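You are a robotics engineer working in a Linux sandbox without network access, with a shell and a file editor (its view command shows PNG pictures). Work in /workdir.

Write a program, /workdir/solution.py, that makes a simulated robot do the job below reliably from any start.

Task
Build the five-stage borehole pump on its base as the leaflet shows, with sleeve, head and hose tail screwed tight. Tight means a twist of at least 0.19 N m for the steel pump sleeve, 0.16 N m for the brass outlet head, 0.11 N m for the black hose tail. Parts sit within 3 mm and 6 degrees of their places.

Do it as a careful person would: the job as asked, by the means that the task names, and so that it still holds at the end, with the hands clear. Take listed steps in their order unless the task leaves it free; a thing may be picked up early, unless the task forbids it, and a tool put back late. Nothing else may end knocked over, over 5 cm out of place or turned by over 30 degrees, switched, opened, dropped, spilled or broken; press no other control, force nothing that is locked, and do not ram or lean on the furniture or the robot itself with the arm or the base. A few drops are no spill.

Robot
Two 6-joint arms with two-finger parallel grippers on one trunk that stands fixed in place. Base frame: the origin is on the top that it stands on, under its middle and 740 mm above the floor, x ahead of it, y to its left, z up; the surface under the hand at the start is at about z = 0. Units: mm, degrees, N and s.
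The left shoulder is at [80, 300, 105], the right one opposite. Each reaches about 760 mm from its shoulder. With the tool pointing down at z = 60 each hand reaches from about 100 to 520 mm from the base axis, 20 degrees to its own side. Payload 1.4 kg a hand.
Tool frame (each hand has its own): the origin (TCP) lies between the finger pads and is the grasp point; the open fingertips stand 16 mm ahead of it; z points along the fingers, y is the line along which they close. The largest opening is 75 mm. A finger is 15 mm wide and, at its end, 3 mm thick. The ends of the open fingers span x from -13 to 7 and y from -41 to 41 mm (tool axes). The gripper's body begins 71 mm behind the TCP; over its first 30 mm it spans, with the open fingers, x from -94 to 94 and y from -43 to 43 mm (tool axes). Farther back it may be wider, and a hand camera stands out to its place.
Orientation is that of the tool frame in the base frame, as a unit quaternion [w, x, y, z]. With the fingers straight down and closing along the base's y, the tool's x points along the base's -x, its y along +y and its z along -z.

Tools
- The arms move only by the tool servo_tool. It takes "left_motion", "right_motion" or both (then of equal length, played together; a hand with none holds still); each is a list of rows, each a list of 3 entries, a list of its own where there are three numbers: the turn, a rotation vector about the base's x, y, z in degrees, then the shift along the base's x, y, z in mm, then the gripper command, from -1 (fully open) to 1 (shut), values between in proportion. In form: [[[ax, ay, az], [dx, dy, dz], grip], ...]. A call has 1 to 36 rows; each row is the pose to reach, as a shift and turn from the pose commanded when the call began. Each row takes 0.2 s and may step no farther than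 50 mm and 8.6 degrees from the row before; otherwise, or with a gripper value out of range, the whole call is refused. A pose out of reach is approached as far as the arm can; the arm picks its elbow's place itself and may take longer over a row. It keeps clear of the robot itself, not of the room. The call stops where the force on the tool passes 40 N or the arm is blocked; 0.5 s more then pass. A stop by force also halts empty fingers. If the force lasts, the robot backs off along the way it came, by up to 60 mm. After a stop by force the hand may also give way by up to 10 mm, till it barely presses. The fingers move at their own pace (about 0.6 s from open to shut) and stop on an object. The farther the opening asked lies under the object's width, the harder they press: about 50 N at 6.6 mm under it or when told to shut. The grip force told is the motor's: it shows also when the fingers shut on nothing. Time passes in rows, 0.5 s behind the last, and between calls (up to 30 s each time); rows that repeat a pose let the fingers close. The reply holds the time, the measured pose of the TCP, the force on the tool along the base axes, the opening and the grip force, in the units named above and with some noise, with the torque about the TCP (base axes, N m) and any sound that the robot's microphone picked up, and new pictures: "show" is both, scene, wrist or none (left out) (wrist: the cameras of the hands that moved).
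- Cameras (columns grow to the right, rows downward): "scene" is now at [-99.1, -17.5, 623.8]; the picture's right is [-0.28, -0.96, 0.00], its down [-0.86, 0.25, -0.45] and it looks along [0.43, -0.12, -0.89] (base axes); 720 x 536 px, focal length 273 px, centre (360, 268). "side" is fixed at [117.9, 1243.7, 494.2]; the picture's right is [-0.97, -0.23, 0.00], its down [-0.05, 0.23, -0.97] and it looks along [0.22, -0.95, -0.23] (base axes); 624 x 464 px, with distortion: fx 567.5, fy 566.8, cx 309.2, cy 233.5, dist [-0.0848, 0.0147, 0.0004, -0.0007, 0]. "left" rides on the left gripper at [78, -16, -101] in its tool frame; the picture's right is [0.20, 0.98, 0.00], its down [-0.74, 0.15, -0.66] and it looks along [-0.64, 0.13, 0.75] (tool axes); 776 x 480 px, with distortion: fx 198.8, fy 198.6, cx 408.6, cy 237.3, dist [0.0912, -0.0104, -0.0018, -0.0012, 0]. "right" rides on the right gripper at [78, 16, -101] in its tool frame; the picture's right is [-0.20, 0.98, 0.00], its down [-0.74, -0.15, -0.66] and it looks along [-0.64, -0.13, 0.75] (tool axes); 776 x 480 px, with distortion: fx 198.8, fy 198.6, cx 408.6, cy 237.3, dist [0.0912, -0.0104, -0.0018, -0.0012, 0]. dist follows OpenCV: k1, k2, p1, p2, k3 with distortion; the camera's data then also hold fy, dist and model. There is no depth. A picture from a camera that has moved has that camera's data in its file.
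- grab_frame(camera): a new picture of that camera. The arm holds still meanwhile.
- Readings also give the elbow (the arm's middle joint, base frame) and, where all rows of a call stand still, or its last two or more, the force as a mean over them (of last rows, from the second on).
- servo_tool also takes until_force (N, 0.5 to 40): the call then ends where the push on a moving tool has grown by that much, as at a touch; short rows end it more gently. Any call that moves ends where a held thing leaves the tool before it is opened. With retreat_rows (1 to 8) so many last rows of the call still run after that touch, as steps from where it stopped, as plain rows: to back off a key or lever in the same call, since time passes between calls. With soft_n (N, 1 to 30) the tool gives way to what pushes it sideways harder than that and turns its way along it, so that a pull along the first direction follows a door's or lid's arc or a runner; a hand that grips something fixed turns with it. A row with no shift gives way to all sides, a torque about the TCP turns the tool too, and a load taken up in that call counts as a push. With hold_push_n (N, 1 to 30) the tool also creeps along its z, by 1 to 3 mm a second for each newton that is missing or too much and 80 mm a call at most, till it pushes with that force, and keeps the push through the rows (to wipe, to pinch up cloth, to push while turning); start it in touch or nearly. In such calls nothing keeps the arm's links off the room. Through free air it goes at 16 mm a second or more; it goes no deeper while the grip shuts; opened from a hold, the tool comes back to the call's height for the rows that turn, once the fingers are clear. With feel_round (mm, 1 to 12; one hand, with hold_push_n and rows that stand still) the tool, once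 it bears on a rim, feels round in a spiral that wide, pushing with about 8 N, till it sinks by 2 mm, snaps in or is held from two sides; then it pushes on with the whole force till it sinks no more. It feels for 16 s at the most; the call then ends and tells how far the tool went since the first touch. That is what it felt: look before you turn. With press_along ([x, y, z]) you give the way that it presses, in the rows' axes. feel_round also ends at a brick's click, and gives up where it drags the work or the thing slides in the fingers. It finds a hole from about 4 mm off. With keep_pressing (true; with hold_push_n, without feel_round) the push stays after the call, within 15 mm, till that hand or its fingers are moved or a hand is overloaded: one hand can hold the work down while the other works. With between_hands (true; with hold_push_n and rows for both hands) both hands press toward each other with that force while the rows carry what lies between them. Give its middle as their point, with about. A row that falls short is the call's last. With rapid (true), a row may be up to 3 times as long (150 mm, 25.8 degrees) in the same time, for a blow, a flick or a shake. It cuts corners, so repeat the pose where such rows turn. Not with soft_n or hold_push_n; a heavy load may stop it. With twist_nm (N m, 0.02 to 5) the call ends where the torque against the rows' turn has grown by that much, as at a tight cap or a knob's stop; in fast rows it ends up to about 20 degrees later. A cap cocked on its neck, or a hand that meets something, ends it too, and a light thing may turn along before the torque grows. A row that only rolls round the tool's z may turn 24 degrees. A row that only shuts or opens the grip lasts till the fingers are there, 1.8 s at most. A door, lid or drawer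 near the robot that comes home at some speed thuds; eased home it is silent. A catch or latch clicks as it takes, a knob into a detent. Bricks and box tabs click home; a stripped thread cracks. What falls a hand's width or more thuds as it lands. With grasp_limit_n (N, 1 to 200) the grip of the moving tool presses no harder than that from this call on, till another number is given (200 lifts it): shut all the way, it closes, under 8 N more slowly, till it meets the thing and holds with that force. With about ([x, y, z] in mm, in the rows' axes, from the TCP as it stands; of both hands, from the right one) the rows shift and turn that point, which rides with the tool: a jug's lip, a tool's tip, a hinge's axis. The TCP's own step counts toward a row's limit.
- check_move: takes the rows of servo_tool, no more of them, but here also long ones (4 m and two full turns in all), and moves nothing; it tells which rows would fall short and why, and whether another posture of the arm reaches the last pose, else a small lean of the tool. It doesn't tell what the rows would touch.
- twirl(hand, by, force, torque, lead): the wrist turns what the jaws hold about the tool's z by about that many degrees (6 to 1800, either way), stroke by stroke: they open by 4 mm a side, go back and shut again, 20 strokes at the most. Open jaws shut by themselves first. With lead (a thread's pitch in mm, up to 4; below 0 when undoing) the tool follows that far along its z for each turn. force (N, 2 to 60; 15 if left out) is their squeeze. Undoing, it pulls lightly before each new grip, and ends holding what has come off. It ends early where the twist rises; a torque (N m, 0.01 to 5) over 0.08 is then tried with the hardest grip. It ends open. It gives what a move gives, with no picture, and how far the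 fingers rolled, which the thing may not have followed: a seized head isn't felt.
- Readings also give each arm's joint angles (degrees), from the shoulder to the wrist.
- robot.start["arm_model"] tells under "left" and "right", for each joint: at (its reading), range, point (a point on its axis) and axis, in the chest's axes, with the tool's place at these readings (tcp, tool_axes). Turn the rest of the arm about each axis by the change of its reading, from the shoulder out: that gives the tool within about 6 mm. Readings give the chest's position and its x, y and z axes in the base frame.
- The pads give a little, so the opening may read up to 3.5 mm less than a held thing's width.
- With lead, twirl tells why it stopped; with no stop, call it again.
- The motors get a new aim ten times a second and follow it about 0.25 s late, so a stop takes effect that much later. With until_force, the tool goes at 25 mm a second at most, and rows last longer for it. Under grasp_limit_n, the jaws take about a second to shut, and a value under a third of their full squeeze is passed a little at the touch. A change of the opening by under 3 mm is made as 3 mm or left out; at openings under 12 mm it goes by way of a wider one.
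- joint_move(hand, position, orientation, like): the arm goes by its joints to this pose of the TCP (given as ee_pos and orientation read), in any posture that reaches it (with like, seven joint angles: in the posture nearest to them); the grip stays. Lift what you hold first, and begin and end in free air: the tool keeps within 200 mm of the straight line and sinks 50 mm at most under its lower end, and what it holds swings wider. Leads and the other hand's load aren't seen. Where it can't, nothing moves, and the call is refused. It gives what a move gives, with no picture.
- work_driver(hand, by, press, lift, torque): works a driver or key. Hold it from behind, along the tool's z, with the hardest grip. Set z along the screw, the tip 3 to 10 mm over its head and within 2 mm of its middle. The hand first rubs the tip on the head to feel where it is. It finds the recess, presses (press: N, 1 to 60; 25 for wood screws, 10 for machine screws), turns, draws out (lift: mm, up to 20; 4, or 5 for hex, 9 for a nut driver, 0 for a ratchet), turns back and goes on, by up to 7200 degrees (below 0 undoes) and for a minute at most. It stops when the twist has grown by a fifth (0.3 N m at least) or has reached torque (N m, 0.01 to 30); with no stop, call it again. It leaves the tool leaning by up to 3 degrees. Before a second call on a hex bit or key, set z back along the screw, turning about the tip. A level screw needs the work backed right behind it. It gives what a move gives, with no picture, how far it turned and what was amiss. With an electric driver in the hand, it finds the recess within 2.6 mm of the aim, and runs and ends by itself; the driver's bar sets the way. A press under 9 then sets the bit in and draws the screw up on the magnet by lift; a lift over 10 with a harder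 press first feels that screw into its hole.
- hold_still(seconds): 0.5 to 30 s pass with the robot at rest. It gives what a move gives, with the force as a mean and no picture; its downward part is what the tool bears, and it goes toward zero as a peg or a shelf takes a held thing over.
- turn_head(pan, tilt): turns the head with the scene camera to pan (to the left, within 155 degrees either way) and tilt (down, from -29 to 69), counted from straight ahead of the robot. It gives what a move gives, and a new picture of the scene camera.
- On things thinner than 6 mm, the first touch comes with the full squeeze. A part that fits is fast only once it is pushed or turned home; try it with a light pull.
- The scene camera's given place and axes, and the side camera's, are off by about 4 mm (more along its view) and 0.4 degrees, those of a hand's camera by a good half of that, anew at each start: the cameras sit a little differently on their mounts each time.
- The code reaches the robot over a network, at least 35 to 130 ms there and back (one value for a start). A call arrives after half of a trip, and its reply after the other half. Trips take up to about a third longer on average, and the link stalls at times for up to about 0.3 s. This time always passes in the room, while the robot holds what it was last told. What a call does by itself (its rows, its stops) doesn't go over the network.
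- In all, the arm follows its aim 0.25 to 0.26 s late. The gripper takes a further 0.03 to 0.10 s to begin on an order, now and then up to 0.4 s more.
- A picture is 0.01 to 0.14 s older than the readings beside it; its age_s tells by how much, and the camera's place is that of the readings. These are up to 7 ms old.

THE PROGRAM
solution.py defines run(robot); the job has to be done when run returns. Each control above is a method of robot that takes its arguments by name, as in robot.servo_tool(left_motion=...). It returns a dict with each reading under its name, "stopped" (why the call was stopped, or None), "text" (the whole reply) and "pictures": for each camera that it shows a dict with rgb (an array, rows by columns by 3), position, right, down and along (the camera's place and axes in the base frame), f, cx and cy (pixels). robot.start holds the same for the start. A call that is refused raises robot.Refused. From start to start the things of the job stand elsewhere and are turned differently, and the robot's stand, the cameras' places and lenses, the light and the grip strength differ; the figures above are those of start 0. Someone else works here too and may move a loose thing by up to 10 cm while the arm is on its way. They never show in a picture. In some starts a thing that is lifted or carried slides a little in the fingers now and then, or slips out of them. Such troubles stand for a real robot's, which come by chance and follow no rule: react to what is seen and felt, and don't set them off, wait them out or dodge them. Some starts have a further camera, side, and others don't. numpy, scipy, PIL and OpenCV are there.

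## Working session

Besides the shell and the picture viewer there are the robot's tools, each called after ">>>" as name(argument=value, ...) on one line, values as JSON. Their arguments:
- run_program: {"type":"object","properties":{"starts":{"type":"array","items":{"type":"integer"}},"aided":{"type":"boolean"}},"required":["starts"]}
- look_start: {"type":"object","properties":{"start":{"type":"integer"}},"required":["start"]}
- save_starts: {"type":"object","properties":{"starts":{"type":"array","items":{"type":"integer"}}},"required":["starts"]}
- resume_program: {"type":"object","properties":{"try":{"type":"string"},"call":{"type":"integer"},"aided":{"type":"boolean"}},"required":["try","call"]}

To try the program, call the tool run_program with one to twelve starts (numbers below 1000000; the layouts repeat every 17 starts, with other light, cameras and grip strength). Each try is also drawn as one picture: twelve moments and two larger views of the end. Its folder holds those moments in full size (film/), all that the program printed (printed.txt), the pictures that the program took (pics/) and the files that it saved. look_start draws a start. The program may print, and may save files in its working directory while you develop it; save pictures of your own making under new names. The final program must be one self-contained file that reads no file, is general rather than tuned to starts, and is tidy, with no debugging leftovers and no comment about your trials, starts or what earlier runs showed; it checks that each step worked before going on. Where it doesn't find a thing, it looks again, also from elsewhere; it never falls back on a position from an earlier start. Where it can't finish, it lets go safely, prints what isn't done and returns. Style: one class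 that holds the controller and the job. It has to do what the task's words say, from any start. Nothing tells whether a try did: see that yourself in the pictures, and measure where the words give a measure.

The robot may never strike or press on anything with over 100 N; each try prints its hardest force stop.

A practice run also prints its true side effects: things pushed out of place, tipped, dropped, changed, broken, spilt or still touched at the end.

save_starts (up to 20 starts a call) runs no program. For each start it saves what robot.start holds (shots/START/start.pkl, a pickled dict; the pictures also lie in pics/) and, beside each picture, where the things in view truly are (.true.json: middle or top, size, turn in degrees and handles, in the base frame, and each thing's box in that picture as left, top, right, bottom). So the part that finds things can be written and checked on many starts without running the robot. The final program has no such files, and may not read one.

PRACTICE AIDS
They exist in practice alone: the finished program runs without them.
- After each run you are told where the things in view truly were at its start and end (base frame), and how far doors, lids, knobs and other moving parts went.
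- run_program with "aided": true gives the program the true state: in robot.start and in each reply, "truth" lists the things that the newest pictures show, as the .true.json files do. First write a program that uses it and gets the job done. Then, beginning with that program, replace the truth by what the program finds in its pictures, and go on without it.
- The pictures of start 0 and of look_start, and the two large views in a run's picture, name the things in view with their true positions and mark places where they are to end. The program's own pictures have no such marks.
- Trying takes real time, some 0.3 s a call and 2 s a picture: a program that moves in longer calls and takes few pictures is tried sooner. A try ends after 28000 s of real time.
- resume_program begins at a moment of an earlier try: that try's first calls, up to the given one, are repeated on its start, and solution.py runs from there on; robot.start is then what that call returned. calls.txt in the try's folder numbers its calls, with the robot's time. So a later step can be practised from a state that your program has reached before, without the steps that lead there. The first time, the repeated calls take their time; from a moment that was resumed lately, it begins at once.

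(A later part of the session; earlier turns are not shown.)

```bash
cd /workdir/dev; sed -n 330,629p src/d_job.py
```

```text
    def belief(self, part):
        """A find's score, lessened far from the pump and where such a part was looked for in vain."""
        spot = spot_of(part)
        misses = sum(kind == part.kind and norm(place - spot) < 20 for kind, place in self.misses)
        return part.score - 0.36 * misses - max(abs(spot[1] - self.base[1, 3]) - 460, 0) / 200

    def survey(self, arm=None):
        """Brings the map of loose parts up to date from a new picture; what that doesn't show stays as it was."""
        view = self.look(arm)
        for kind, z in self.built:
            paint_part(view.hidden, view, kind, self.base @ pose(UP * z), 1)
        paint(view.hidden, view, apply(self.base, box([-57, 57], [-57, 57], [0, 8])))
        paint(view.hidden, view, box([-60, 50], [-50, 50], [0, 50]))
        rows, columns = view.hidden.shape
        ground = on_level(view, np.mgrid[:rows:4, :columns:4].transpose(1, 2, 0)[..., ::-1], 10)
        near = np.min([norm(ground[..., :2] - other.points[0][:2], axis=2) for other in self.arms], 0) < 720
        near &= (ground[..., 0] > 20) & (abs(ground[..., 1] - self.base[1, 3]) < 600)
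        near &= norm(ground - view.frame[:3, 3], axis=2) < 2 * view.frame[2, 3]
        region = cv2.resize(near.astype(np.uint8), None, fx=4, fy=4)[:rows, :columns]
        wood = bare_wood(view)
        if arm is None:
            region *= 1 - self.backdrop
            bare = sample(wood.astype(np.float32), project(view, BENCH)) > 0.3
            self.bare = 10 * cv2.distanceTransform(np.pad(bare, 1).astype(np.uint8), cv2.DIST_L2, 5)[1:-1, 1:-1]
        clutter = np.where(view.hidden, 0.3, ~wood).astype(np.float32)
        needed = [kind for kind, _ in self.remaining()]
        found = [part for kind in sorted(set(needed))
                 for part in spot_parts(view, kind, region, clutter, kind == "sleeve" or kind in self.dropped)]
        for part in found:  # from afar a small part's lies look alike, so it is upright till known to be otherwise
            if part.kind != "sleeve":
                known = (old.frame for old in self.loose(part.kind) if fallen(old) and apart(old, part) < 16)
                part.frame = next(known, resting(part.kind, spot_of(part)))
        view.hidden |= 1 - region
        found += [part for part in self.parts if part.score == CLOSE_LOOK
                  or visible(view, project(view, rims(part.kind, part.frame))).mean() < 0.85]
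        self.parts, taken = [], [TRUNK] + self.furniture
        for part in sorted(found, key=lambda part: -self.belief(part) - (part.kind == "sleeve")):
            free = clearance(spot_of(part)[None], np.array(taken)) > 0.5 * radius(part.kind)
            likely = self.belief(part) > (0.7 if part.kind in self.dropped else 0.9)
            if free and likely and len(self.loose(part.kind)) < needed.count(part.kind):
                self.parts.append(part)
                taken += footprint(part)

    def search(self, kind):
        """Looks for a part from the head and then, till one shows, from the hands."""
        self.park()
        self.survey()
        behind = self.base[:3, 3] + 150 * unit(self.base[:3, 3] + [100, 0, 0])
        spots = [place for name, place in self.misses[-1:] if name == kind] + [behind]
        for spot in spots + list(box([450, 250], [0, 250, -250, 480, -480], [0])):
            for arm in self.nearest_first(spot)[:1 + (spot is behind)]:
                swings = () if self.loose(kind) else (0, 30, -30, 55, -55)
                if any(self.peer(arm, spot, 140, 200, 12, swing) for swing in swings):
                    self.survey(arm)
                    self.park(arm)

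    def locate(self, arm, part, slack):
        """The part as the hand's camera sees it, or None. One that may have fallen is tried in all its lies."""
        view, kind = self.look(arm), part.kind
        tipped = 3 if kind in self.dropped and kind != "sleeve" else 0.5

        def seen(frame):
            askew = slack / 2 if abs(frame[2, 2]) < 0.9 else 0.01
            turns = UP * np.array([-8, -4, 0, 4, 8] if askew > 2.5 else [0])[:, None]
            return find_part(view, kind, frame, [slack, slack, 2, tipped, tipped, askew], turns)

        found = [seen(part.frame)]
        if slack > 5 and not self.at_pump(part.frame) and (kind in self.dropped or found[0].score < 0.5):
            trials = [resting(kind, middle(kind, part.frame), *lie) for lie in lies(kind)]
            trials.sort(key=lambda frame: -match_map(view, lone(kind), frame, 36).max())
            found += [seen(frame) for k, frame in enumerate(trials) if k < 3 or abs(frame[2, 2]) > 0.99]
        best = max(found, key=lambda result: result.score + 0.03 * (result is found[0]))
        return best if best.score + 0.3 * min(likeness(view, kind, best.frame), 0.8) > 0.6 else None

    # ------------------------------------------------------------ picking up and setting down

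    def grasps(self, part, choices):
        """Ways to take the part, each with its cost. choices: (arm, the pads' height, pitch, cost)."""
        kind, posts = part.kind, self.posts(without=part)
        width = 2 * radius(kind) if fallen(part) else GRIPS[kind][1]
        opening = min(width + 20, FULL_OPENING)
        least = 65 if kind in self.dropped and not fallen(part) else 40
        if self.at_pump(part.frame):
            least = max(least, self.top() + 15 - part.frame[2, 3])
        ends = [np.eye(4), end_for_end(kind)][:1 + (kind == "sleeve")]
        if kind == "sleeve" and self.top_end is not None:
            ends = [end for end in ends if (part.frame @ end)[:3, 2] @ self.top_end > -0.3]
        ways = []
        for arm, pads, pitch, cost in choices:
            hand, obstacles = hand_points(arm, opening), self.obstacles(arm, part)
            for end, spin in product(ends, range(0, 360, 10)):
                grip = end @ spun(spin) @ hold(pads, pitch)
                tool = part.frame @ grip
                points = apply(tool, hand)
                if abs(tool[2, 1]) > 0.6 or not off_bench(points, hand) or clearance(points, posts) < 2:
                    continue
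                low = joints_for(arm, tool)
                rise = max(least, rims(kind, part.frame)[..., 2].max() - apply(tool, PAD)[2] + 32)
                high = None if low is None else joints_for(arm, pose(UP * rise) @ tool, low)
                if high is None:
                    continue
                room = min(self.room(arm, joints, obstacles, opening) for joints in (low, high))
                strain = max(abs(low[3]) - 70, 0) + abs(low[4] - 90) / 6 + abs(low[5]) / 10 + max(50 - high[2], 0) / 3
                strain += norm(tool[:2, 3] - arm.points[0][:2]) / 40 + 60 * abs(tool[2, 1]) + 3 * max(16 - room, 0)
                strain += 15 * sum(abs(high - joints).max() < 8 for joints in self.failures)
                if room > 2:
                    ways.append(SimpleNamespace(arm=arm, part=part, grip=grip, end=end, width=width, opening=opening,
                                                high=high, rise=rise, cost=cost + strain, stuck=False))
        return ways

    def easiest(self, ways):
        """The easiest grasp, with a liking for parts that the pump will be in the way of as it grows."""
        def cost(way):
            beyond = way.part.frame[:2, 3] - self.base[:2, 3]
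            return way.cost - 40 * (beyond[0] > 20 and norm(beyond) < 210)

        return min(ways, key=cost, default=None)

    def fitters(self, kind, seat):
        """The holds with which this part can be fitted, each with a cost."""
        low, (pads, _, pitches) = seat + 45 * (kind == "sleeve"), GRIPS[kind]
        poses = [(self.top() + 22, 0), (low, 0)]
        if kind == "impeller":
            poses += list(product((low, self.top()), (-32, 32)))
        choices = []
        for arm, (rank, pitch) in product(self.arms, enumerate(pitches)):
            tools = (self.over_base(arm, *where) @ hold(pads, pitch) for where in poses)
            if all(joints_for(arm, tool) is not None for tool in tools):
                choices.append((arm, pads, pitch, 6 * rank + norm(self.base[:2, 3] - arm.points[0][:2]) / 40))
        return choices

    def movers(self, part, cost=35):
        """The holds with which this part can at least be moved, or be stood up if it has fallen over."""
        pads, _, pitches = GRIPS[part.kind]
        if fallen(part):
            holds = [(WAISTS[part.kind], side * pitch, pitch) for side in (1, -1) for pitch in range(40, 181, 6)]
        elif part.kind == "sleeve":
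            holds = [(pads, pitch, cost) for pitch in pitches] + [(*end, cost + 25) for end in SLEEVE_ENDS]
        else:
            holds = [(pads, pitch, cost) for pitch in (45, 35, 25, 15, 5)]
        return [(arm, *way) for arm in self.arms for way in holds]

    def settle(self, arm, grasp):
        """Brings the open hand the last few millimetres to where it is to grip."""
        for _ in range(4):
            self.glide(arm, grasp, pace=4, touching=True)
            miss = offset(tool_at(arm), grasp)
            if norm(miss[:2]) < 2.5 and abs(miss[2]) < 1.5:
                break

    def hover(self, way):
        """Brings the open hand over the part, by sight. False if the part isn't there or needs another grasp."""
        arm, part = way.arm, way.part
        for slack in (10, 4, 4):
            seen = self.locate(arm, part, slack)
            if seen is None:
                self.misses.append((part.kind, spot_of(part)))
                return False
            alike = seen.frame[:3, 2] @ part.frame[:3, 2] > 0.9
            tipping = np.cross(part.frame[:3, 2], seen.frame[:3, 2])
            part.frame = pose(seen.frame[:3, 3], rot(np.degrees(tipping)) @ part.frame[:3, :3])
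            grasp = part.frame @ way.grip
            above = pose(UP * way.rise) @ grasp
            if not alike or any(joints_for(arm, tool, arm.joints, 1.5) is None for tool in (grasp, above)):
                self.parts.append(SimpleNamespace(kind=part.kind, frame=grounded(seen), score=CLOSE_LOOK))
                return False
            if norm(offset(above, tool_at(arm))[:2]) < 5:
                break
            self.glide(arm, above)
        return True

    def pick(self, way):
        """Takes the part and lifts it. False, with the hand empty and above the part, if that fails."""
        arm, part = way.arm, way.part
        arm.grip = jaws(FULL_OPENING)
        self.failures.append(way.high)
        ready = self.travel(arm, way.high) and self.hover(way)
        self.forget(part)
        if not ready:
            return False
        grasp = part.frame @ way.grip
        arm.grip = jaws(way.opening)
        self.glide(arm, pose(UP * 18) @ grasp, pose(UP * 8) @ grasp)
        self.settle(arm, grasp)
        self.set_jaws(arm, 0)
        if abs(arm.opening - way.width + 1.5) < 4:
            frame = squared(inv(tool_at(arm)) @ part.frame @ way.end)
            arm.held = SimpleNamespace(kind=part.kind, width=min(arm.opening, way.width - 1), frame=frame)
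            self.glide(arm, pose(UP * 15) @ grasp, pace=6, touching=True)
            self.glide(arm, pose(UP * way.rise) @ grasp, touching=self.at_pump(part.frame))
            if tool_at(arm)[2, 3] > grasp[2, 3] + way.rise / 2:
                self.failures.pop()
                return True
            way.stuck = True
        self.misses.append((part.kind, spot_of(part)))
        arm.held = None
        self.set_jaws(arm, FULL_OPENING)
        self.glide(arm, pose(UP * way.rise) @ grasp)
        return False

    def clear_spots(self, holder, takers):
        """Places on the bench with room for the held part, well apart, those handiest for the arms first."""
        kind, spots, posts = holder.held.kind, BENCH.reshape(-1, 3), self.posts()
        gaps = np.minimum((norm(spots[:, None, :2] - posts[:, :2], axis=2) - posts[:, 2]).min(1), self.bare.ravel() + 8)
        gaps -= max(radius(kind), height(kind) / 2)
        reach = np.min([norm(spots - arm.points[0], axis=1) for arm in takers], 0)
        stretch = np.maximum(norm(spots - holder.points[0], axis=1) - 480, 0)
        order, chosen = np.argsort(abs(reach - 370) / 6 + stretch / 3 - np.minimum(gaps, 60)), []
        for spot in spots[order[gaps[order] > 12]]:
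            if all(norm(spot - other) > 35 for other in chosen):
                chosen.append(spot)
                yield spot

    def releases(self, arm, takers):
        """Poses in which the hand can leave its part on the bench, upright ones first, each with how it will lie."""
        kind, obstacles, hand = arm.held.kind, self.obstacles(arm), hand_points(arm, FULL_OPENING)
        sides = [(sign * tilt,) * 2 for tilt in TILTS[kind] for sign in (1, -1)]
        tipping = 0 if kind == "sleeve" else bearing((height(kind) / 2, radius(kind)))
        flops = [(sign * tilt, 0) for tilt in np.arange(10, tipping - 1, 10) for sign in (1, -1)]
        for tilt, rest in [(0, 0)] + flops + sides:
            if not off_bench(apply(resting(kind, (0, 0), tilt) @ inv(arm.held.frame), hand), hand):
                continue
            for spot in islice(self.clear_spots(arm, takers), 120):
                for swing in SWINGS[::-1] if rest else SWINGS:
                    toward = bearing(spot - arm.points[0]) + swing
                    frame = resting(kind, spot, tilt, toward)
                    low = joints_for(arm, frame @ inv(arm.held.frame), margin=6)
                    if low is None or self.room(arm, low, obstacles, FULL_OPENING) < 12:
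                        continue
                    high = joints_for(arm, pose(UP * 50) @ frame @ inv(arm.held.frame), low, margin=6)
                    if high is not None:
                        yield frame, high, SimpleNamespace(kind=kind, frame=resting(kind, spot, rest, toward), score=2)
                        if not rest:
                            break

    def set_down(self, arm, fitters=()):
        """Puts the held part on a clear place of the bench, from where it is easy to go on with it."""
        kind, options, arm.local = arm.held.kind, [], np.zeros(3)
        known = kind == "sleeve" and self.top_end is not None
        for frame, high, part in islice(self.releases(arm, [fitter[0] for fitter in fitters] or [arm]), 30):
            if known:
                self.top_end = part.frame[:3, 2]
            ways = self.grasps(part, fitters if fitters and not fallen(part) else self.movers(part))
            cost = min((way.cost for way in ways), default=200) + 150 * fallen(part)
            options.append((cost + len(options), frame, high, part))
            if min(option[0] for option in options) < (245 if fallen(part) else 35 if fitters else 60) + len(options):
                break
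        if not options:
            raise RuntimeError("there is no room to set a part down")
        _, frame, high, part = min(options, key=lambda option: option[0])
        if known:
            self.top_end = part.frame[:3, 2]
        if not self.travel(arm, high):
            raise RuntimeError("the arm was stopped on its way")
        self.check_hold(arm, self.look(arm), 2.5)
        tool = frame @ inv(arm.held.frame)
        self.glide(arm, pose(UP * 12) @ tool)
        self.glide(arm, pose(UP * -5) @ tool, pace=4, touching=True)
        self.let_go(arm)
        self.glide(arm, pose(UP * 50) @ tool)
        self.parts.append(part)
        self.in_doubt = False

    def make_room(self, part):
        """A grasp of a loose part that keeps the hand from this one, or None. The bench round it is kept free."""
        others, self.parts = [other for other in self.parts if other is not part], [part]
        ways = self.grasps(part, self.movers(part))
        self.parts += others
        self.bare[norm(BENCH - part.frame[:3, 3], axis=2) < 170] = 0
        for way in sorted(ways, key=lambda way: way.cost)[:12]:
            hand = apply(part.frame @ way.grip, hand_points(way.arm, way.opening))
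            for other in (other for other in others if clearance(hand, np.array(footprint(other))) < 3):
                if moves := self.grasps(other, self.movers(other)):
                    return self.easiest(moves)
        return None

    def fetch(self, kind, seat):
        """Gets a part into a hand that can fit it, by way of a better place or lie on the bench if need be."""
        fitters = self.fitters(kind, seat)
        for attempt in range(10):
            self.search(kind)
            wanted = self.loose(kind)
            if not wanted:
                self.in_doubt = True
                raise RuntimeError("it is nowhere to be seen")
            direct = [way for part in wanted if not fallen(part) for way in self.grasps(part, fitters)]
            way = self.easiest(direct)
            if way is None or way.cost > 55:
                relays = [way for part in wanted for way in self.grasps(part, self.movers(part, 50 + 10 * attempt))]
                way = self.easiest(direct + relays)
            way = way or self.make_room(wanted[0])
            if way is None:
                self.forget(wanted[0])
                self.misses.append((kind, spot_of(wanted[0])))
            elif self.pick(way):
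                if any(way is other for other in direct):
                    return way.arm
                self.set_down(way.arm, fitters if way.part.kind == kind else ())
        raise RuntimeError("it can't be picked up")
```

```bash
cd /workdir/dev; sed -n 1,270p src/e_job.py
```

```text
    # ------------------------------------------------------------ fitting

    def top(self):
        return max(z + height(kind) for kind, z in self.built)

    def at_pump(self, frame, reach=45):
        return bool(norm((frame - self.base)[:2, 3]) < reach)

    def over_base(self, arm, level, swing=0.0):
        """The frame of a part on the pump's axis, turned to suit this arm."""
        return pose(self.base[:3, 3] + UP * level) @ spun(self.facing(arm) + swing)

    def part_at(self, arm):
        return tool_at(arm) @ arm.held.frame

    def level(self, arm):
        """The height of the held part's foot."""
        return self.part_at(arm)[2, 3]

    def swing(self, arm):
        """How far the hand is turned about the pump's axis from facing it."""
        return bearing(rot(-UP * (self.facing(arm) + 90)) @ tool_at(arm)[:3, 1])

    def tool_for(self, arm, level, swing=0.0, aside=(0, 0)):
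        """The tool's frame that puts the held part upright on the pump's axis."""
        return pose((*aside, 0)) @ self.over_base(arm, level, swing) @ inv(arm.held.frame)

    def check_hold(self, arm, view, slack):
        """Corrects the part's place in the hand by the hand's own picture, searching wider if it matches badly."""
        frame, view.frame = view.frame, arm.mount
        pivot = pose(UP * apply(inv(arm.held.frame), PAD)[2])
        model, best = shape([(arm.held.kind, -pivot[2, 3])]), None
        for reach, turns in ((slack, (0, -2 * slack, 2 * slack)), (5, range(-30, 31, 5))):
            found = find(view, model, arm.held.frame @ pivot, [reach, 0.3, reach, 0.2, max(turns) / 2, 0.2],
                         [(0, turn, 0) for turn in turns], 8)
            best = found if best is None or found.score > best.score + 0.06 else best
            if best.score > 0.45:
                break
        view.frame = frame
        if best.score > 0.3:
            arm.held.frame = squared(best.frame @ inv(pivot))

    def watch_pose(self, watcher, arm, level):
        """Joints at which the other hand's camera sees the seat from the side, or None."""
        poses = [joints_for(arm, self.tool_for(arm, level + rise, swing))
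                 for rise, swing in ((20, 0), (0, -34), (0, 34), (-60, 0))]
        worker = [arm_points(arm, joints, FULL_OPENING) for joints in [arm.joints] + poses if joints is not None]
        obstacles = self.posts(), cKDTree(np.vstack(worker))
        side = np.sign(self.facing(watcher) - self.facing(arm))
        aims = (32, 44), (-32, 44), (32, 56), (0, 44)
        for far, angle, (askew, pitch) in product((170, 210, 260, 330), (90, 75, 105, 60), aims):
            sight = self.facing(arm) + side * angle
            axes = rot(UP * (sight - side * askew)) @ leaning(pitch)
            camera = self.base[:3, 3] + UP * (level + 0.2 * far) - far * heading(sight)
            joints = joints_for(watcher, pose(camera - axes @ watcher.mount[:3, 3], axes))
            if joints is not None and self.room(watcher, joints, obstacles) > 28:
                return joints
        return None

    def mark(self, level):
        """A model of what shows of the pump below this height, with its origin there."""
        shown = [(kind, z - level) for kind, z in self.built if z + height(kind) > level - 110 and kind != "valve"]
        if any(kind == "sleeve" for kind, _ in shown):
            shown = [(kind, z) for kind, z in shown if kind in THREADS]
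        return shape(shown)

    def compare(self, view, kind, part, level):
        """Where a part that was found in a view lies against the pump there, and the weight of that; or None."""
        gate = self.base @ pose(UP * level)
        paint_part(view.hidden, view, kind, part.frame, 2)
        view.field = None
        mark = find(view, self.mark(level), gate, [2.5, 2.5, 2.5, 0.4, 0.4, 0.01], tries=8)
        if min(part.score, mark.score) < 0.3:
            return None
        ray = np.r_[unit(gate[:3, 3] - view.frame[:3, 3]), 0, 0, 0]
        spread = inv(part.weight) + inv(mark.weight) + 25 * np.outer(ray, ray)
        return gate @ inv(mark.frame) @ part.frame, inv(spread + np.diag([0.15, 0.15, 0.3, 0.3, 0.3, 9]) ** 2)

    def sight(self, arm, eyes, level):
        """Measures the held part against the pump at this height, and corrects the arm by that."""
        kind, measures = arm.held.kind, []
        for eye in eyes:
            view = self.look(eye)
            if eye is arm:
                self.check_hold(arm, view, 1.5)
                part = SimpleNamespace(frame=self.part_at(arm), score=1, weight=np.diag([25, 25, 4, 0.2, 0.2, 1]))
            else:
                part = find(view, lone(kind), self.part_at(arm), [2.5, 2.5, 2.5, 1.5, 1.5, 0.01], tries=8)
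            measures.append(self.compare(view, kind, part, level))
        step = fused(measures, self.part_at(arm), [3, 3, 3, 1.5, 1.5, 0.01])
        arm.held.frame = squared(inv(tool_at(arm)) @ nudged(self.part_at(arm), np.r_[0, 0, 0, step[3:]]))
        arm.local = arm.local + step[:3]

    def watchers(self, arm, level):
        """Takes the other hand to where it sees the pump at this height. Returns the hands that watch."""
        watcher = self.other(arm)
        post = self.watch_pose(watcher, arm, level)
        return [arm, watcher] if post is not None and self.travel(watcher, post) else [arm]

    def bring(self, arm, rim):
        """Takes the held part to above the pump. Returns the hands that watch the rim."""
        top = self.top()
        self.check_hold(arm, self.look(arm), 2.5)
        overs = [self.over_base(arm, top + 24) @ pose(axes=rot([0, -lean, 0])) for lean in (0, 5, 10, 15)]
        goals = [joints for over in overs if (joints := joints_for(arm, over @ inv(arm.held.frame))) is not None]
        if not goals or not self.travel(arm, goals[0]):
            raise RuntimeError("the hand can't bring it over the pump")
        eyes = self.watchers(arm, rim)
        self.check_hold(arm, self.look(arm), 2.5)
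        self.glide(arm, self.tool_for(arm, top + 12))
        self.sight(arm, eyes if rim > top - 30 else [arm], top)
        return eyes

    def off_axis(self, arm, aside=(0, 0)):
        return norm((self.part_at(arm) - self.base)[:2, 3] - aside)

    def centre(self, arm, eyes, rim, aside=(0, 0)):
        """Holds the part just over a rim and lines it up by sight."""
        for _ in range(3):
            if not self.glide(arm, self.tool_for(arm, rim + 5, aside=aside), pace=5):
                raise RuntimeError("the hand can't hold it square")
            self.sight(arm, eyes, rim)
            if self.off_axis(arm, aside) < 1.3:
                break

    def enter(self, arm, eyes, rim, depth):
        """Pecks with the held part at a rim till its foot gets that far below it.

        The head and the tail have no shaft to guide them and tip in the fingers if they catch the rim, so they are
        pressed less and are looked at again.
        """
        unguided = arm.held.kind in ("head", "tail")
        for attempt in range(12):
            aside = 0.3 * max(attempt - 2, 0) * heading(137 * attempt) - heading(self.facing(arm))
            aside = aside[:2] * (0.5 if unguided else 1)
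            self.centre(arm, eyes, rim, aside)
            self.glide(arm, self.tool_for(arm, rim - depth - (5 if unguided else 8), 0, aside), pace=3, touching=True)
            if unguided:
                self.sight(arm, eyes, rim)
            square = not unguided or self.off_axis(arm) < 2 and tilt_of(self.part_at(arm)) < 4
            if self.level(arm) < rim - depth and square:
                return True
        return False

    def key(self, arm):
        """Turns the impeller to and fro on the shaft's shoulder till it drops onto the hexagon."""
        for swing in (0, 11, 22, 33, 12, -6, -17, -28, -36, -14, 8, 28, 0):
            self.glide(arm, self.tool_for(arm, HEXAGON_TOP - 11, swing), pace=8, touching=True)
            if self.level(arm) < HEXAGON_TOP - 5:
                return True
        return False

    def lowest(self, arm, seat):
        """How low the hand can take the part, with its palm clear of the shaft and its camera of the bench."""
        if arm.held.kind != "sleeve":
            tool = self.tool_for(arm, 0)
            return max(seat, SHAFT_TOP - tool[2, 3] - min(62 / max(-tool[2, 2], 0.1), 86))
        for level in np.arange(seat, seat + 55, 5):
            tool = self.tool_for(arm, level)
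            camera = apply(tool, hand_blocks(arm, 60)[-2])
            if joints_for(arm, tool) is not None and clearance(camera, self.posts()) > 10:
                return level
        return seat + 55

    def lower(self, arm, seat, press=5):
        """Guides the part down to its seat, or as far as the hand can, easing it off where it catches."""
        goal, swing, stalls = self.lowest(arm, seat), self.swing(arm), 0
        press *= goal == seat
        while self.level(arm) > goal + 2.5 and stalls < 6:
            before, stride = self.level(arm), 12 if stalls else 28
            aside = -(1 + stalls / 3) * heading(self.facing(arm) + 40 * (stalls % 3 - 1) * (stalls > 0))[:2]
            if stalls:
                swing -= 8 * np.sign(swing)
                self.glide(arm, self.tool_for(arm, before + 4, swing, aside), pace=5, touching=True)
            self.glide(arm, self.tool_for(arm, max(goal - press, before - stride), swing, aside), pace=6, touching=True)
            stalls = stalls + 1 if self.level(arm) > before - 3 else 0
        return stalls < 6

    def fit_part(self, arm, rest):
        """Puts the held part on the pump and lets go of it. Returns the hands that can see it there."""
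        kind, top = arm.held.kind, self.top()
        rim = {"strainer": SHAFT_FOOT, "diffuser": rest + 8.3, "tail": SEATS["head"] + height("head")}.get(kind, top)
        eyes = self.bring(arm, rim)
        self.in_doubt = True
        if rim < top and not self.lower(arm, rim + 12, 0):
            raise RuntimeError("it doesn't go over the shaft")
        if not self.enter(arm, eyes, rim, min(5, (rim - rest) / 2.5)):
            raise RuntimeError("it doesn't find its way in")
        if kind == "impeller" and not self.key(arm):
            raise RuntimeError("it doesn't take the hexagon")
        if not self.lower(arm, rest):
            raise RuntimeError("it doesn't slide home")
        self.let_go(arm)
        self.back_off(arm)
        return eyes

    def let_go(self, arm):
        width, arm.held = arm.held.width, None
        self.set_jaws(arm, width + 25)

    def back_off(self, arm):
        """Draws the open hand away from the pump."""
        tool = tool_at(arm)
        back, across = -unit(tool[:3, 2] * [1, 1, 0]), tool[:3, 1]
        for rise, lean in ((14, 0), (10, 6), (6, 12), (6, 20), (50, 0)):
            first = np.r_[UP * max(4, rise / 4) + back * 20, -across * lean / 4]
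            if self.glide(arm, nudged(tool, first), nudged(tool, np.r_[UP * rise + back * 70, -across * lean])):
                break
        arm.local = np.zeros(3)

    def draw_off(self, arm):
        """Lifts the held part straight off the pump. False if it doesn't come."""
        clear, stalls = self.top() + 8, 0
        while self.level(arm) < clear and stalls < 3:
            before, part = self.level(arm), self.over_base(arm, self.level(arm), 0.6 * self.swing(arm))
            if tilt_of(self.part_at(arm)) > 8:
                part = self.part_at(arm)
            self.glide(arm, pose(UP * min(25, clear + 8 - before)) @ part @ inv(arm.held.frame), pace=6, touching=True)
            stalls += self.level(arm) < before + 3
        return self.level(arm) > self.top() + 2

    def sits(self, part, level):
        return (part is not None and abs(part.frame[2, 3] - level) < 2.8 and tilt_of(part.frame) < 4
                and self.at_pump(part.frame, 3))

    def strays(self, view, kind, rest, least):
        """Matches better than least for a part that hangs on the pump above its seat, or sits cocked."""
        tips = box(*[[-30, -15, 0, 15, 30]] * 2, [0])
        found = [find_part(view, kind, self.base @ pose(UP * level), [5, 5, 6, 15, 15, 0.01], tips)
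                 for level in np.arange(rest, max(self.top(), rest) + 10, 15)]
        return [part for part in found
                if part.score > least and part.frame[2, 3] > rest - 3 and likeness(view, kind, part.frame) > 0.5]

    def measure(self, view, kind, part, rest):
        """Like compare, for a part that was let go. A match that is too low has slid onto the part below."""
        seen = self.compare(view, kind, part, rest + min(height(kind), 30))
        return seen if seen and seen[0][2, 3] > rest - RUNS.get(kind, 0) - 4.5 else None

    def inspect(self, kind, rest, eyes=()):
        """The part as the hands' cameras see it on the pump, or None if it isn't there.

        eyes are the hands that saw it put there. Without them the hands go to look, and only a clear sight counts.
        """
        place, clear, faint, strays, best = self.base @ pose(UP * rest), [], [], [], 0
        model = shape([(kind, 0)], [(name, z - rest) for name, z in self.built[-2:]])
        looks = [(self.base[:3, 3], back, rest + height(kind) + 25, 38) for back in (110, 160, 220)]
        for eye in eyes or [arm for arm in self.arms if any(self.peer(arm, *look) for look in looks)]:
            view = self.look(eye)
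            part = find(view, model, place, [3, 3, 4, 2, 2, 0.01], tries=8)
            plain = part.score > 0.52 and likeness(view, kind, part.frame) > 0.25
            if not plain or part.score < 0.68:
                strays += self.strays(view, kind, rest, max(part.score + 0.05, 0.48))
            (clear if plain else faint).append(self.measure(view, kind, part, rest))
            best = max(best, part.score * bool(plain and clear[-1]))
        stray = max(strays, key=lambda stray: stray.score, default=None)
        if stray and stray.score > best + 0.1 or not any(clear + faint if eyes else clear):
            return stray
        frame = nudged(place, fused(clear if any(clear) else faint, place, [2, 2, 9, 5, 5, 0.01]))
        return SimpleNamespace(kind=kind, frame=frame, score=CLOSE_LOOK)

    # ------------------------------------------------------------ screwing

    def stroke_plan(self, kind, lift=6):
        """The arm, hold and swing that turn the part farthest in one stroke, and can then lift it that much."""
        level = SEATS[kind] + RUNS[kind]
        for swing, arm, pitch in product((50, 42, 34, 26), self.nearest_first(self.base[:3, 3]), (46, 52, 58)):
            grip = hold(THREADS[kind][0], pitch)
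            poses = [(level + 6, -swing), (level + 6, swing), (level + lift, 0)]
            if all(joints_for(arm, self.over_base(arm, *where) @ grip, margin=6) is not None for where in poses):
                return arm, grip, swing
```

```bash
cd /workdir/dev; sed -n 270,513p src/e_job.py
```

```text
                return arm, grip, swing
        raise RuntimeError("no hand can turn it")

    def reach_round(self, arm, grip, swing, opening):
        """Brings the open hand round the uppermost part of the pump."""
        level = self.built[-1][1]
        gate, tool = self.base @ pose(UP * level), self.over_base(arm, level, swing) @ grip
        joints = joints_for(arm, pose(UP * 6 - 50 * heading(self.facing(arm) + swing)) @ tool, margin=2)
        arm.grip = jaws(FULL_OPENING)
        if joints is None or not self.travel(arm, joints):
            raise RuntimeError("the hand can't get to it")
        seen = find(self.look(arm), self.mark(level), gate, [3, 3, 3, 0.5, 0.5, 0.01], tries=8)
        if seen.score > 0.3:
            arm.local = arm.local + (gate - seen.frame)[:3, 3]
        arm.grip = jaws(opening)
        self.glide(arm, tool, pace=10)

    def arc(self, arm, grip, level, first, last, **options):
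        turns = np.linspace(first, last, int(abs(last - first) / 6) + 2)[1:]
        return self.glide(arm, *[self.over_base(arm, level, turn) @ grip for turn in turns], **options)

    def twist(self, arm):
        """The torque about the pump's axis with which the part resists being screwed on."""
        return arm.moment[2] + np.cross(tool_at(arm)[:3, 3] - self.base[:3, 3], arm.force)[2] / 1000

    def recentre(self, arm, grip):
        """Corrects the arm by its hold: with the fingers shut on the part, the pump's axis lies midway between them."""
        tool = tool_at(arm)
        across = unit(tool[:3, 1] * [1, 1, 0])
        arm.local = arm.local - 0.7 * across * (across @ (tool @ inv(grip) - self.base)[:3, 3])

    def take_hold(self, arm, grip, level, swing, width, squeeze):
        """Swings the open hand to the start of a stroke and grips the part."""
        self.arc(arm, grip, level, self.swing(arm), swing, pace=35)
        self.settle(arm, self.over_base(arm, level, swing) @ grip)
        self.set_jaws(arm, 0, grasp_limit_n=squeeze)
        if abs(arm.opening - width) > 7:
            raise RuntimeError("the fingers miss it")
        self.recentre(arm, grip)

    def stroke(self, arm, grip, level, swing, goal, step):
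        """Turns the gripped part on, in short steps once it resists. Returns how far, and the greatest twist."""
        at, most = swing, 0.0
        while at > -swing and most < goal:
            last, at = at, max(at - step, -swing)
            self.arc(arm, grip, level, last, at, pace=30, touching=True)
            if self.twist(arm) > 0.14:
                self.play([(arm, [arm.aim] * 5)])
                most = max(most, self.twist(arm))
                step = 6 if most > 0.14 else step
        return swing - at, most

    def screw(self, kind):
        """Turns the part down stroke by stroke, till two holds in a row meet a twist well over that asked for.

        Returns the arm and the turns made, which are None if the part never came tight.
        """
        _, width, squeeze, tight = THREADS[kind]
        goal, opening = 2 * tight + 0.1, min(width + 22, FULL_OPENING)
        self.park()
        arm, grip, swing = self.stroke_plan(kind)
        self.reach_round(arm, grip, swing, opening)
        turns, firm, twist = 0.0, 0, 0.0
        while firm < 2 and turns < THREAD_TURNS + 2:
            level = SEATS[kind] + RUNS[kind] * max(1 - turns / THREAD_TURNS, 0)
            self.take_hold(arm, grip, level, swing, width, HARDEST if 0.14 < twist < goal else squeeze)
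            step = 6 if twist > 0.14 else 20 if turns > 1.5 else 34
            turned, twist = self.stroke(arm, grip, level, swing, goal, step)
            turns += turned / 360
            firm = firm + 1 if twist > goal else 0
            if twist < 0.14:
                self.recentre(arm, grip)
            self.set_jaws(arm, opening)
        self.set_jaws(arm, FULL_OPENING, grasp_limit_n=HARDEST)
        self.back_off(arm)
        return arm, turns if firm >= 2 else None

    def unscrew(self, kind):
        """Turns the part back, at the end under a light pull, till it comes free. Returns the arm that holds it."""
        self.park()
        arm, grip, swing = self.stroke_plan(kind, SHAFT_TOP + 15 - SEATS[kind])
        self.reach_round(arm, grip, -swing, FULL_OPENING)
        for turns in np.arange(0, THREAD_TURNS + 2, swing / 180):
            level = SEATS[kind] + RUNS[kind] * min(turns / THREAD_TURNS, 1)
            late = turns > THREAD_TURNS - 0.6
            self.take_hold(arm, grip, level, -swing, THREADS[kind][1], HARDEST)
            frame = squared(inv(tool_at(arm)) @ self.over_base(arm, level, self.swing(arm)))
            self.arc(arm, grip, level + 18 * late, -swing, swing, pace=20, touching=True)
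            if late:
                self.glide(arm, self.over_base(arm, level + 38, 0.6 * swing) @ grip, pace=6, touching=True)
            if (tool_at(arm) @ frame)[2, 3] > level + 16 and arm.opening > THREADS[kind][1] - 5:
                arm.held = SimpleNamespace(kind=kind, width=arm.opening, frame=frame)
                return arm
            self.set_jaws(arm, FULL_OPENING)
        raise RuntimeError("it doesn't come off")

    # ------------------------------------------------------------ the steps

    def prepare(self):
        """Finds the base and calibrates both arms on it."""
        if self.base is None:
            self.drive([(arm, [PARKED]) for arm in self.arms])
            for arm in self.arms:
                self.find_fingers(arm)
        for pan, tilt in ((0, 54), (15, 60), (-15, 48)):
            if self.base is None:
                self.call("turn_head", pan=pan, tilt=tilt)
                view = self.look()
                self.base, (self.backdrop, self.furniture) = find_base(view), find_furniture(view)
        if self.base is None:
            raise RuntimeError("the pump's base is nowhere to be seen")
        self.survey()
        for arm in self.arms:
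            self.learn_arm(arm)
        if not self.prepared():
            raise RuntimeError("a hand's camera doesn't find the base")

    def prepared(self):
        return all(len(arm.sights) > 1 for arm in self.arms)

    def add(self, kind, seat):
        """Fits the next part and looks at the result. If it doesn't sit right, it is taken off again."""
        rest, part = seat + RUNS.get(kind, 0), None
        if not self.in_doubt:
            part = self.inspect(kind, rest, self.fit_part(self.fetch(kind, seat), rest))
        if not self.sits(part, rest):
            self.park()
            part = self.inspect(kind, rest)
        if part is None:
            self.in_doubt = False
        elif self.sits(part, rest) or not self.take_off(part, seat):
            self.built.append((kind, rest))
            self.misses, self.failures, self.in_doubt = [], [], False

    def take_off(self, part, seat):
        """Moves a part that doesn't sit right to the bench. False if its thread holds it after all.

        Only one end of the sleeve takes the head's thread; in the other the head drops onto the rim.
        """
        kind = part.kind
        sunk = part.frame[2, 3] < seat + 1.2 and tilt_of(part.frame) < 4
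        self.parts.append(part)
        self.park()
        way = self.easiest(self.grasps(part, self.fitters(kind, seat)) or self.grasps(part, self.movers(part)))
        if way is None or not self.pick(way):
            self.parts = [other for other in self.parts if not self.at_pump(other.frame)]
            if way and way.stuck and kind in THREADS and tilt_of(part.frame) < 4:
                return False
            raise RuntimeError("it sits badly and can't be taken off")
        self.reversed = kind == "head" and bool(sunk)
        self.set_down(way.arm, self.fitters(kind, seat))
        self.doubt_top()
        return True

    def tighten(self, kind):
        """Screws the uppermost part home. Unless it took its full turns, its height is checked by sight."""
        arm, turns = self.screw(kind)
        self.built.pop()
        self.in_doubt = True
        if turns is None:
            raise RuntimeError("its thread doesn't take")
        if turns < THREAD_TURNS - 0.5 and not self.sits(self.inspect(kind, SEATS[kind], [arm]), SEATS[kind]):
            raise RuntimeError("it binds before it is home")
        self.built.append((kind, SEATS[kind]))
        self.in_doubt = False

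    def turn_sleeve_over(self):
        """Lifts the sleeve off, squared by sight so that it leaves the spider behind, to refit it the other way up."""
        arm = self.unscrew("sleeve")
        self.built.pop()
        self.reversed, self.in_doubt = False, True
        eyes = self.watchers(arm, self.top())
        for level in (105, 135, 155):
            self.centre(arm, eyes, level)
        if not self.draw_off(arm):
            raise RuntimeError("the sleeve sticks on the stages")
        self.park(self.other(arm))
        arm.held.frame = squared(arm.held.frame @ end_for_end("sleeve"))
        self.top_end = np.zeros(3)
        self.set_down(arm, self.fitters("sleeve", SEATS["sleeve"]))
        self.doubt_top()

    def doubt_top(self):
        """Has the spider or the valve, which lie loose on top, checked again after a part was lifted off over it."""
        if self.built[-1][0] in ("spider", "valve"):
            self.built.pop()
            self.in_doubt = True

    def recover(self):
        """Empties the hands safely and takes them clear."""
        for arm in sorted(self.arms, key=lambda arm: arm.held is not None):
            near = self.base is not None and self.at_pump(tool_at(arm))
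            if arm.held and not near:
                self.set_down(arm)
            elif arm.held and self.draw_off(arm):
                self.set_down(arm)
                self.doubt_top()
            else:
                arm.held = None
                self.set_jaws(arm, FULL_OPENING, grasp_limit_n=HARDEST)
                if near:
                    self.back_off(arm)
            self.park(arm)
        self.misses = []

    def unscrewed(self):
        """The uppermost part, if it has yet to be screwed tight."""
        kind, z = self.built[-1]
        return kind if kind in THREADS and z > SEATS[kind] else None

    def advance(self):
        """Does the next thing that the pump needs."""
        if not self.prepared():
            self.prepare()
        elif self.unscrewed():
            self.tighten(self.unscrewed())
        elif self.reversed and not self.in_doubt:
            self.turn_sleeve_over()
        else:
            self.add(*self.remaining()[0])

    def build(self):
        trouble, tries, best = None, 0, 0
        while (self.remaining() or self.unscrewed()) and tries < 30:
            tries, best = 0 if len(self.built) > best else tries + 1, max(best, len(self.built))
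            try:
                if trouble:
                    self.recover()
                trouble = None
                self.advance()
            except RuntimeError as error:
                trouble, tries = error, tries + 2
        for _ in range(3):
            with suppress(RuntimeError):
                self.recover()
                break
        undone = [f"screw the {self.unscrewed()} tight"] * bool(self.unscrewed())
        undone += [f"fit the {kind}" for kind, _ in self.remaining()]
        reason = trouble or "it doesn't sit right"
        print(f"Not done: {', '.join(undone)} ({reason})." if undone else "The pump is built.")


def run(robot):
    PumpBuilder(robot).build()
```

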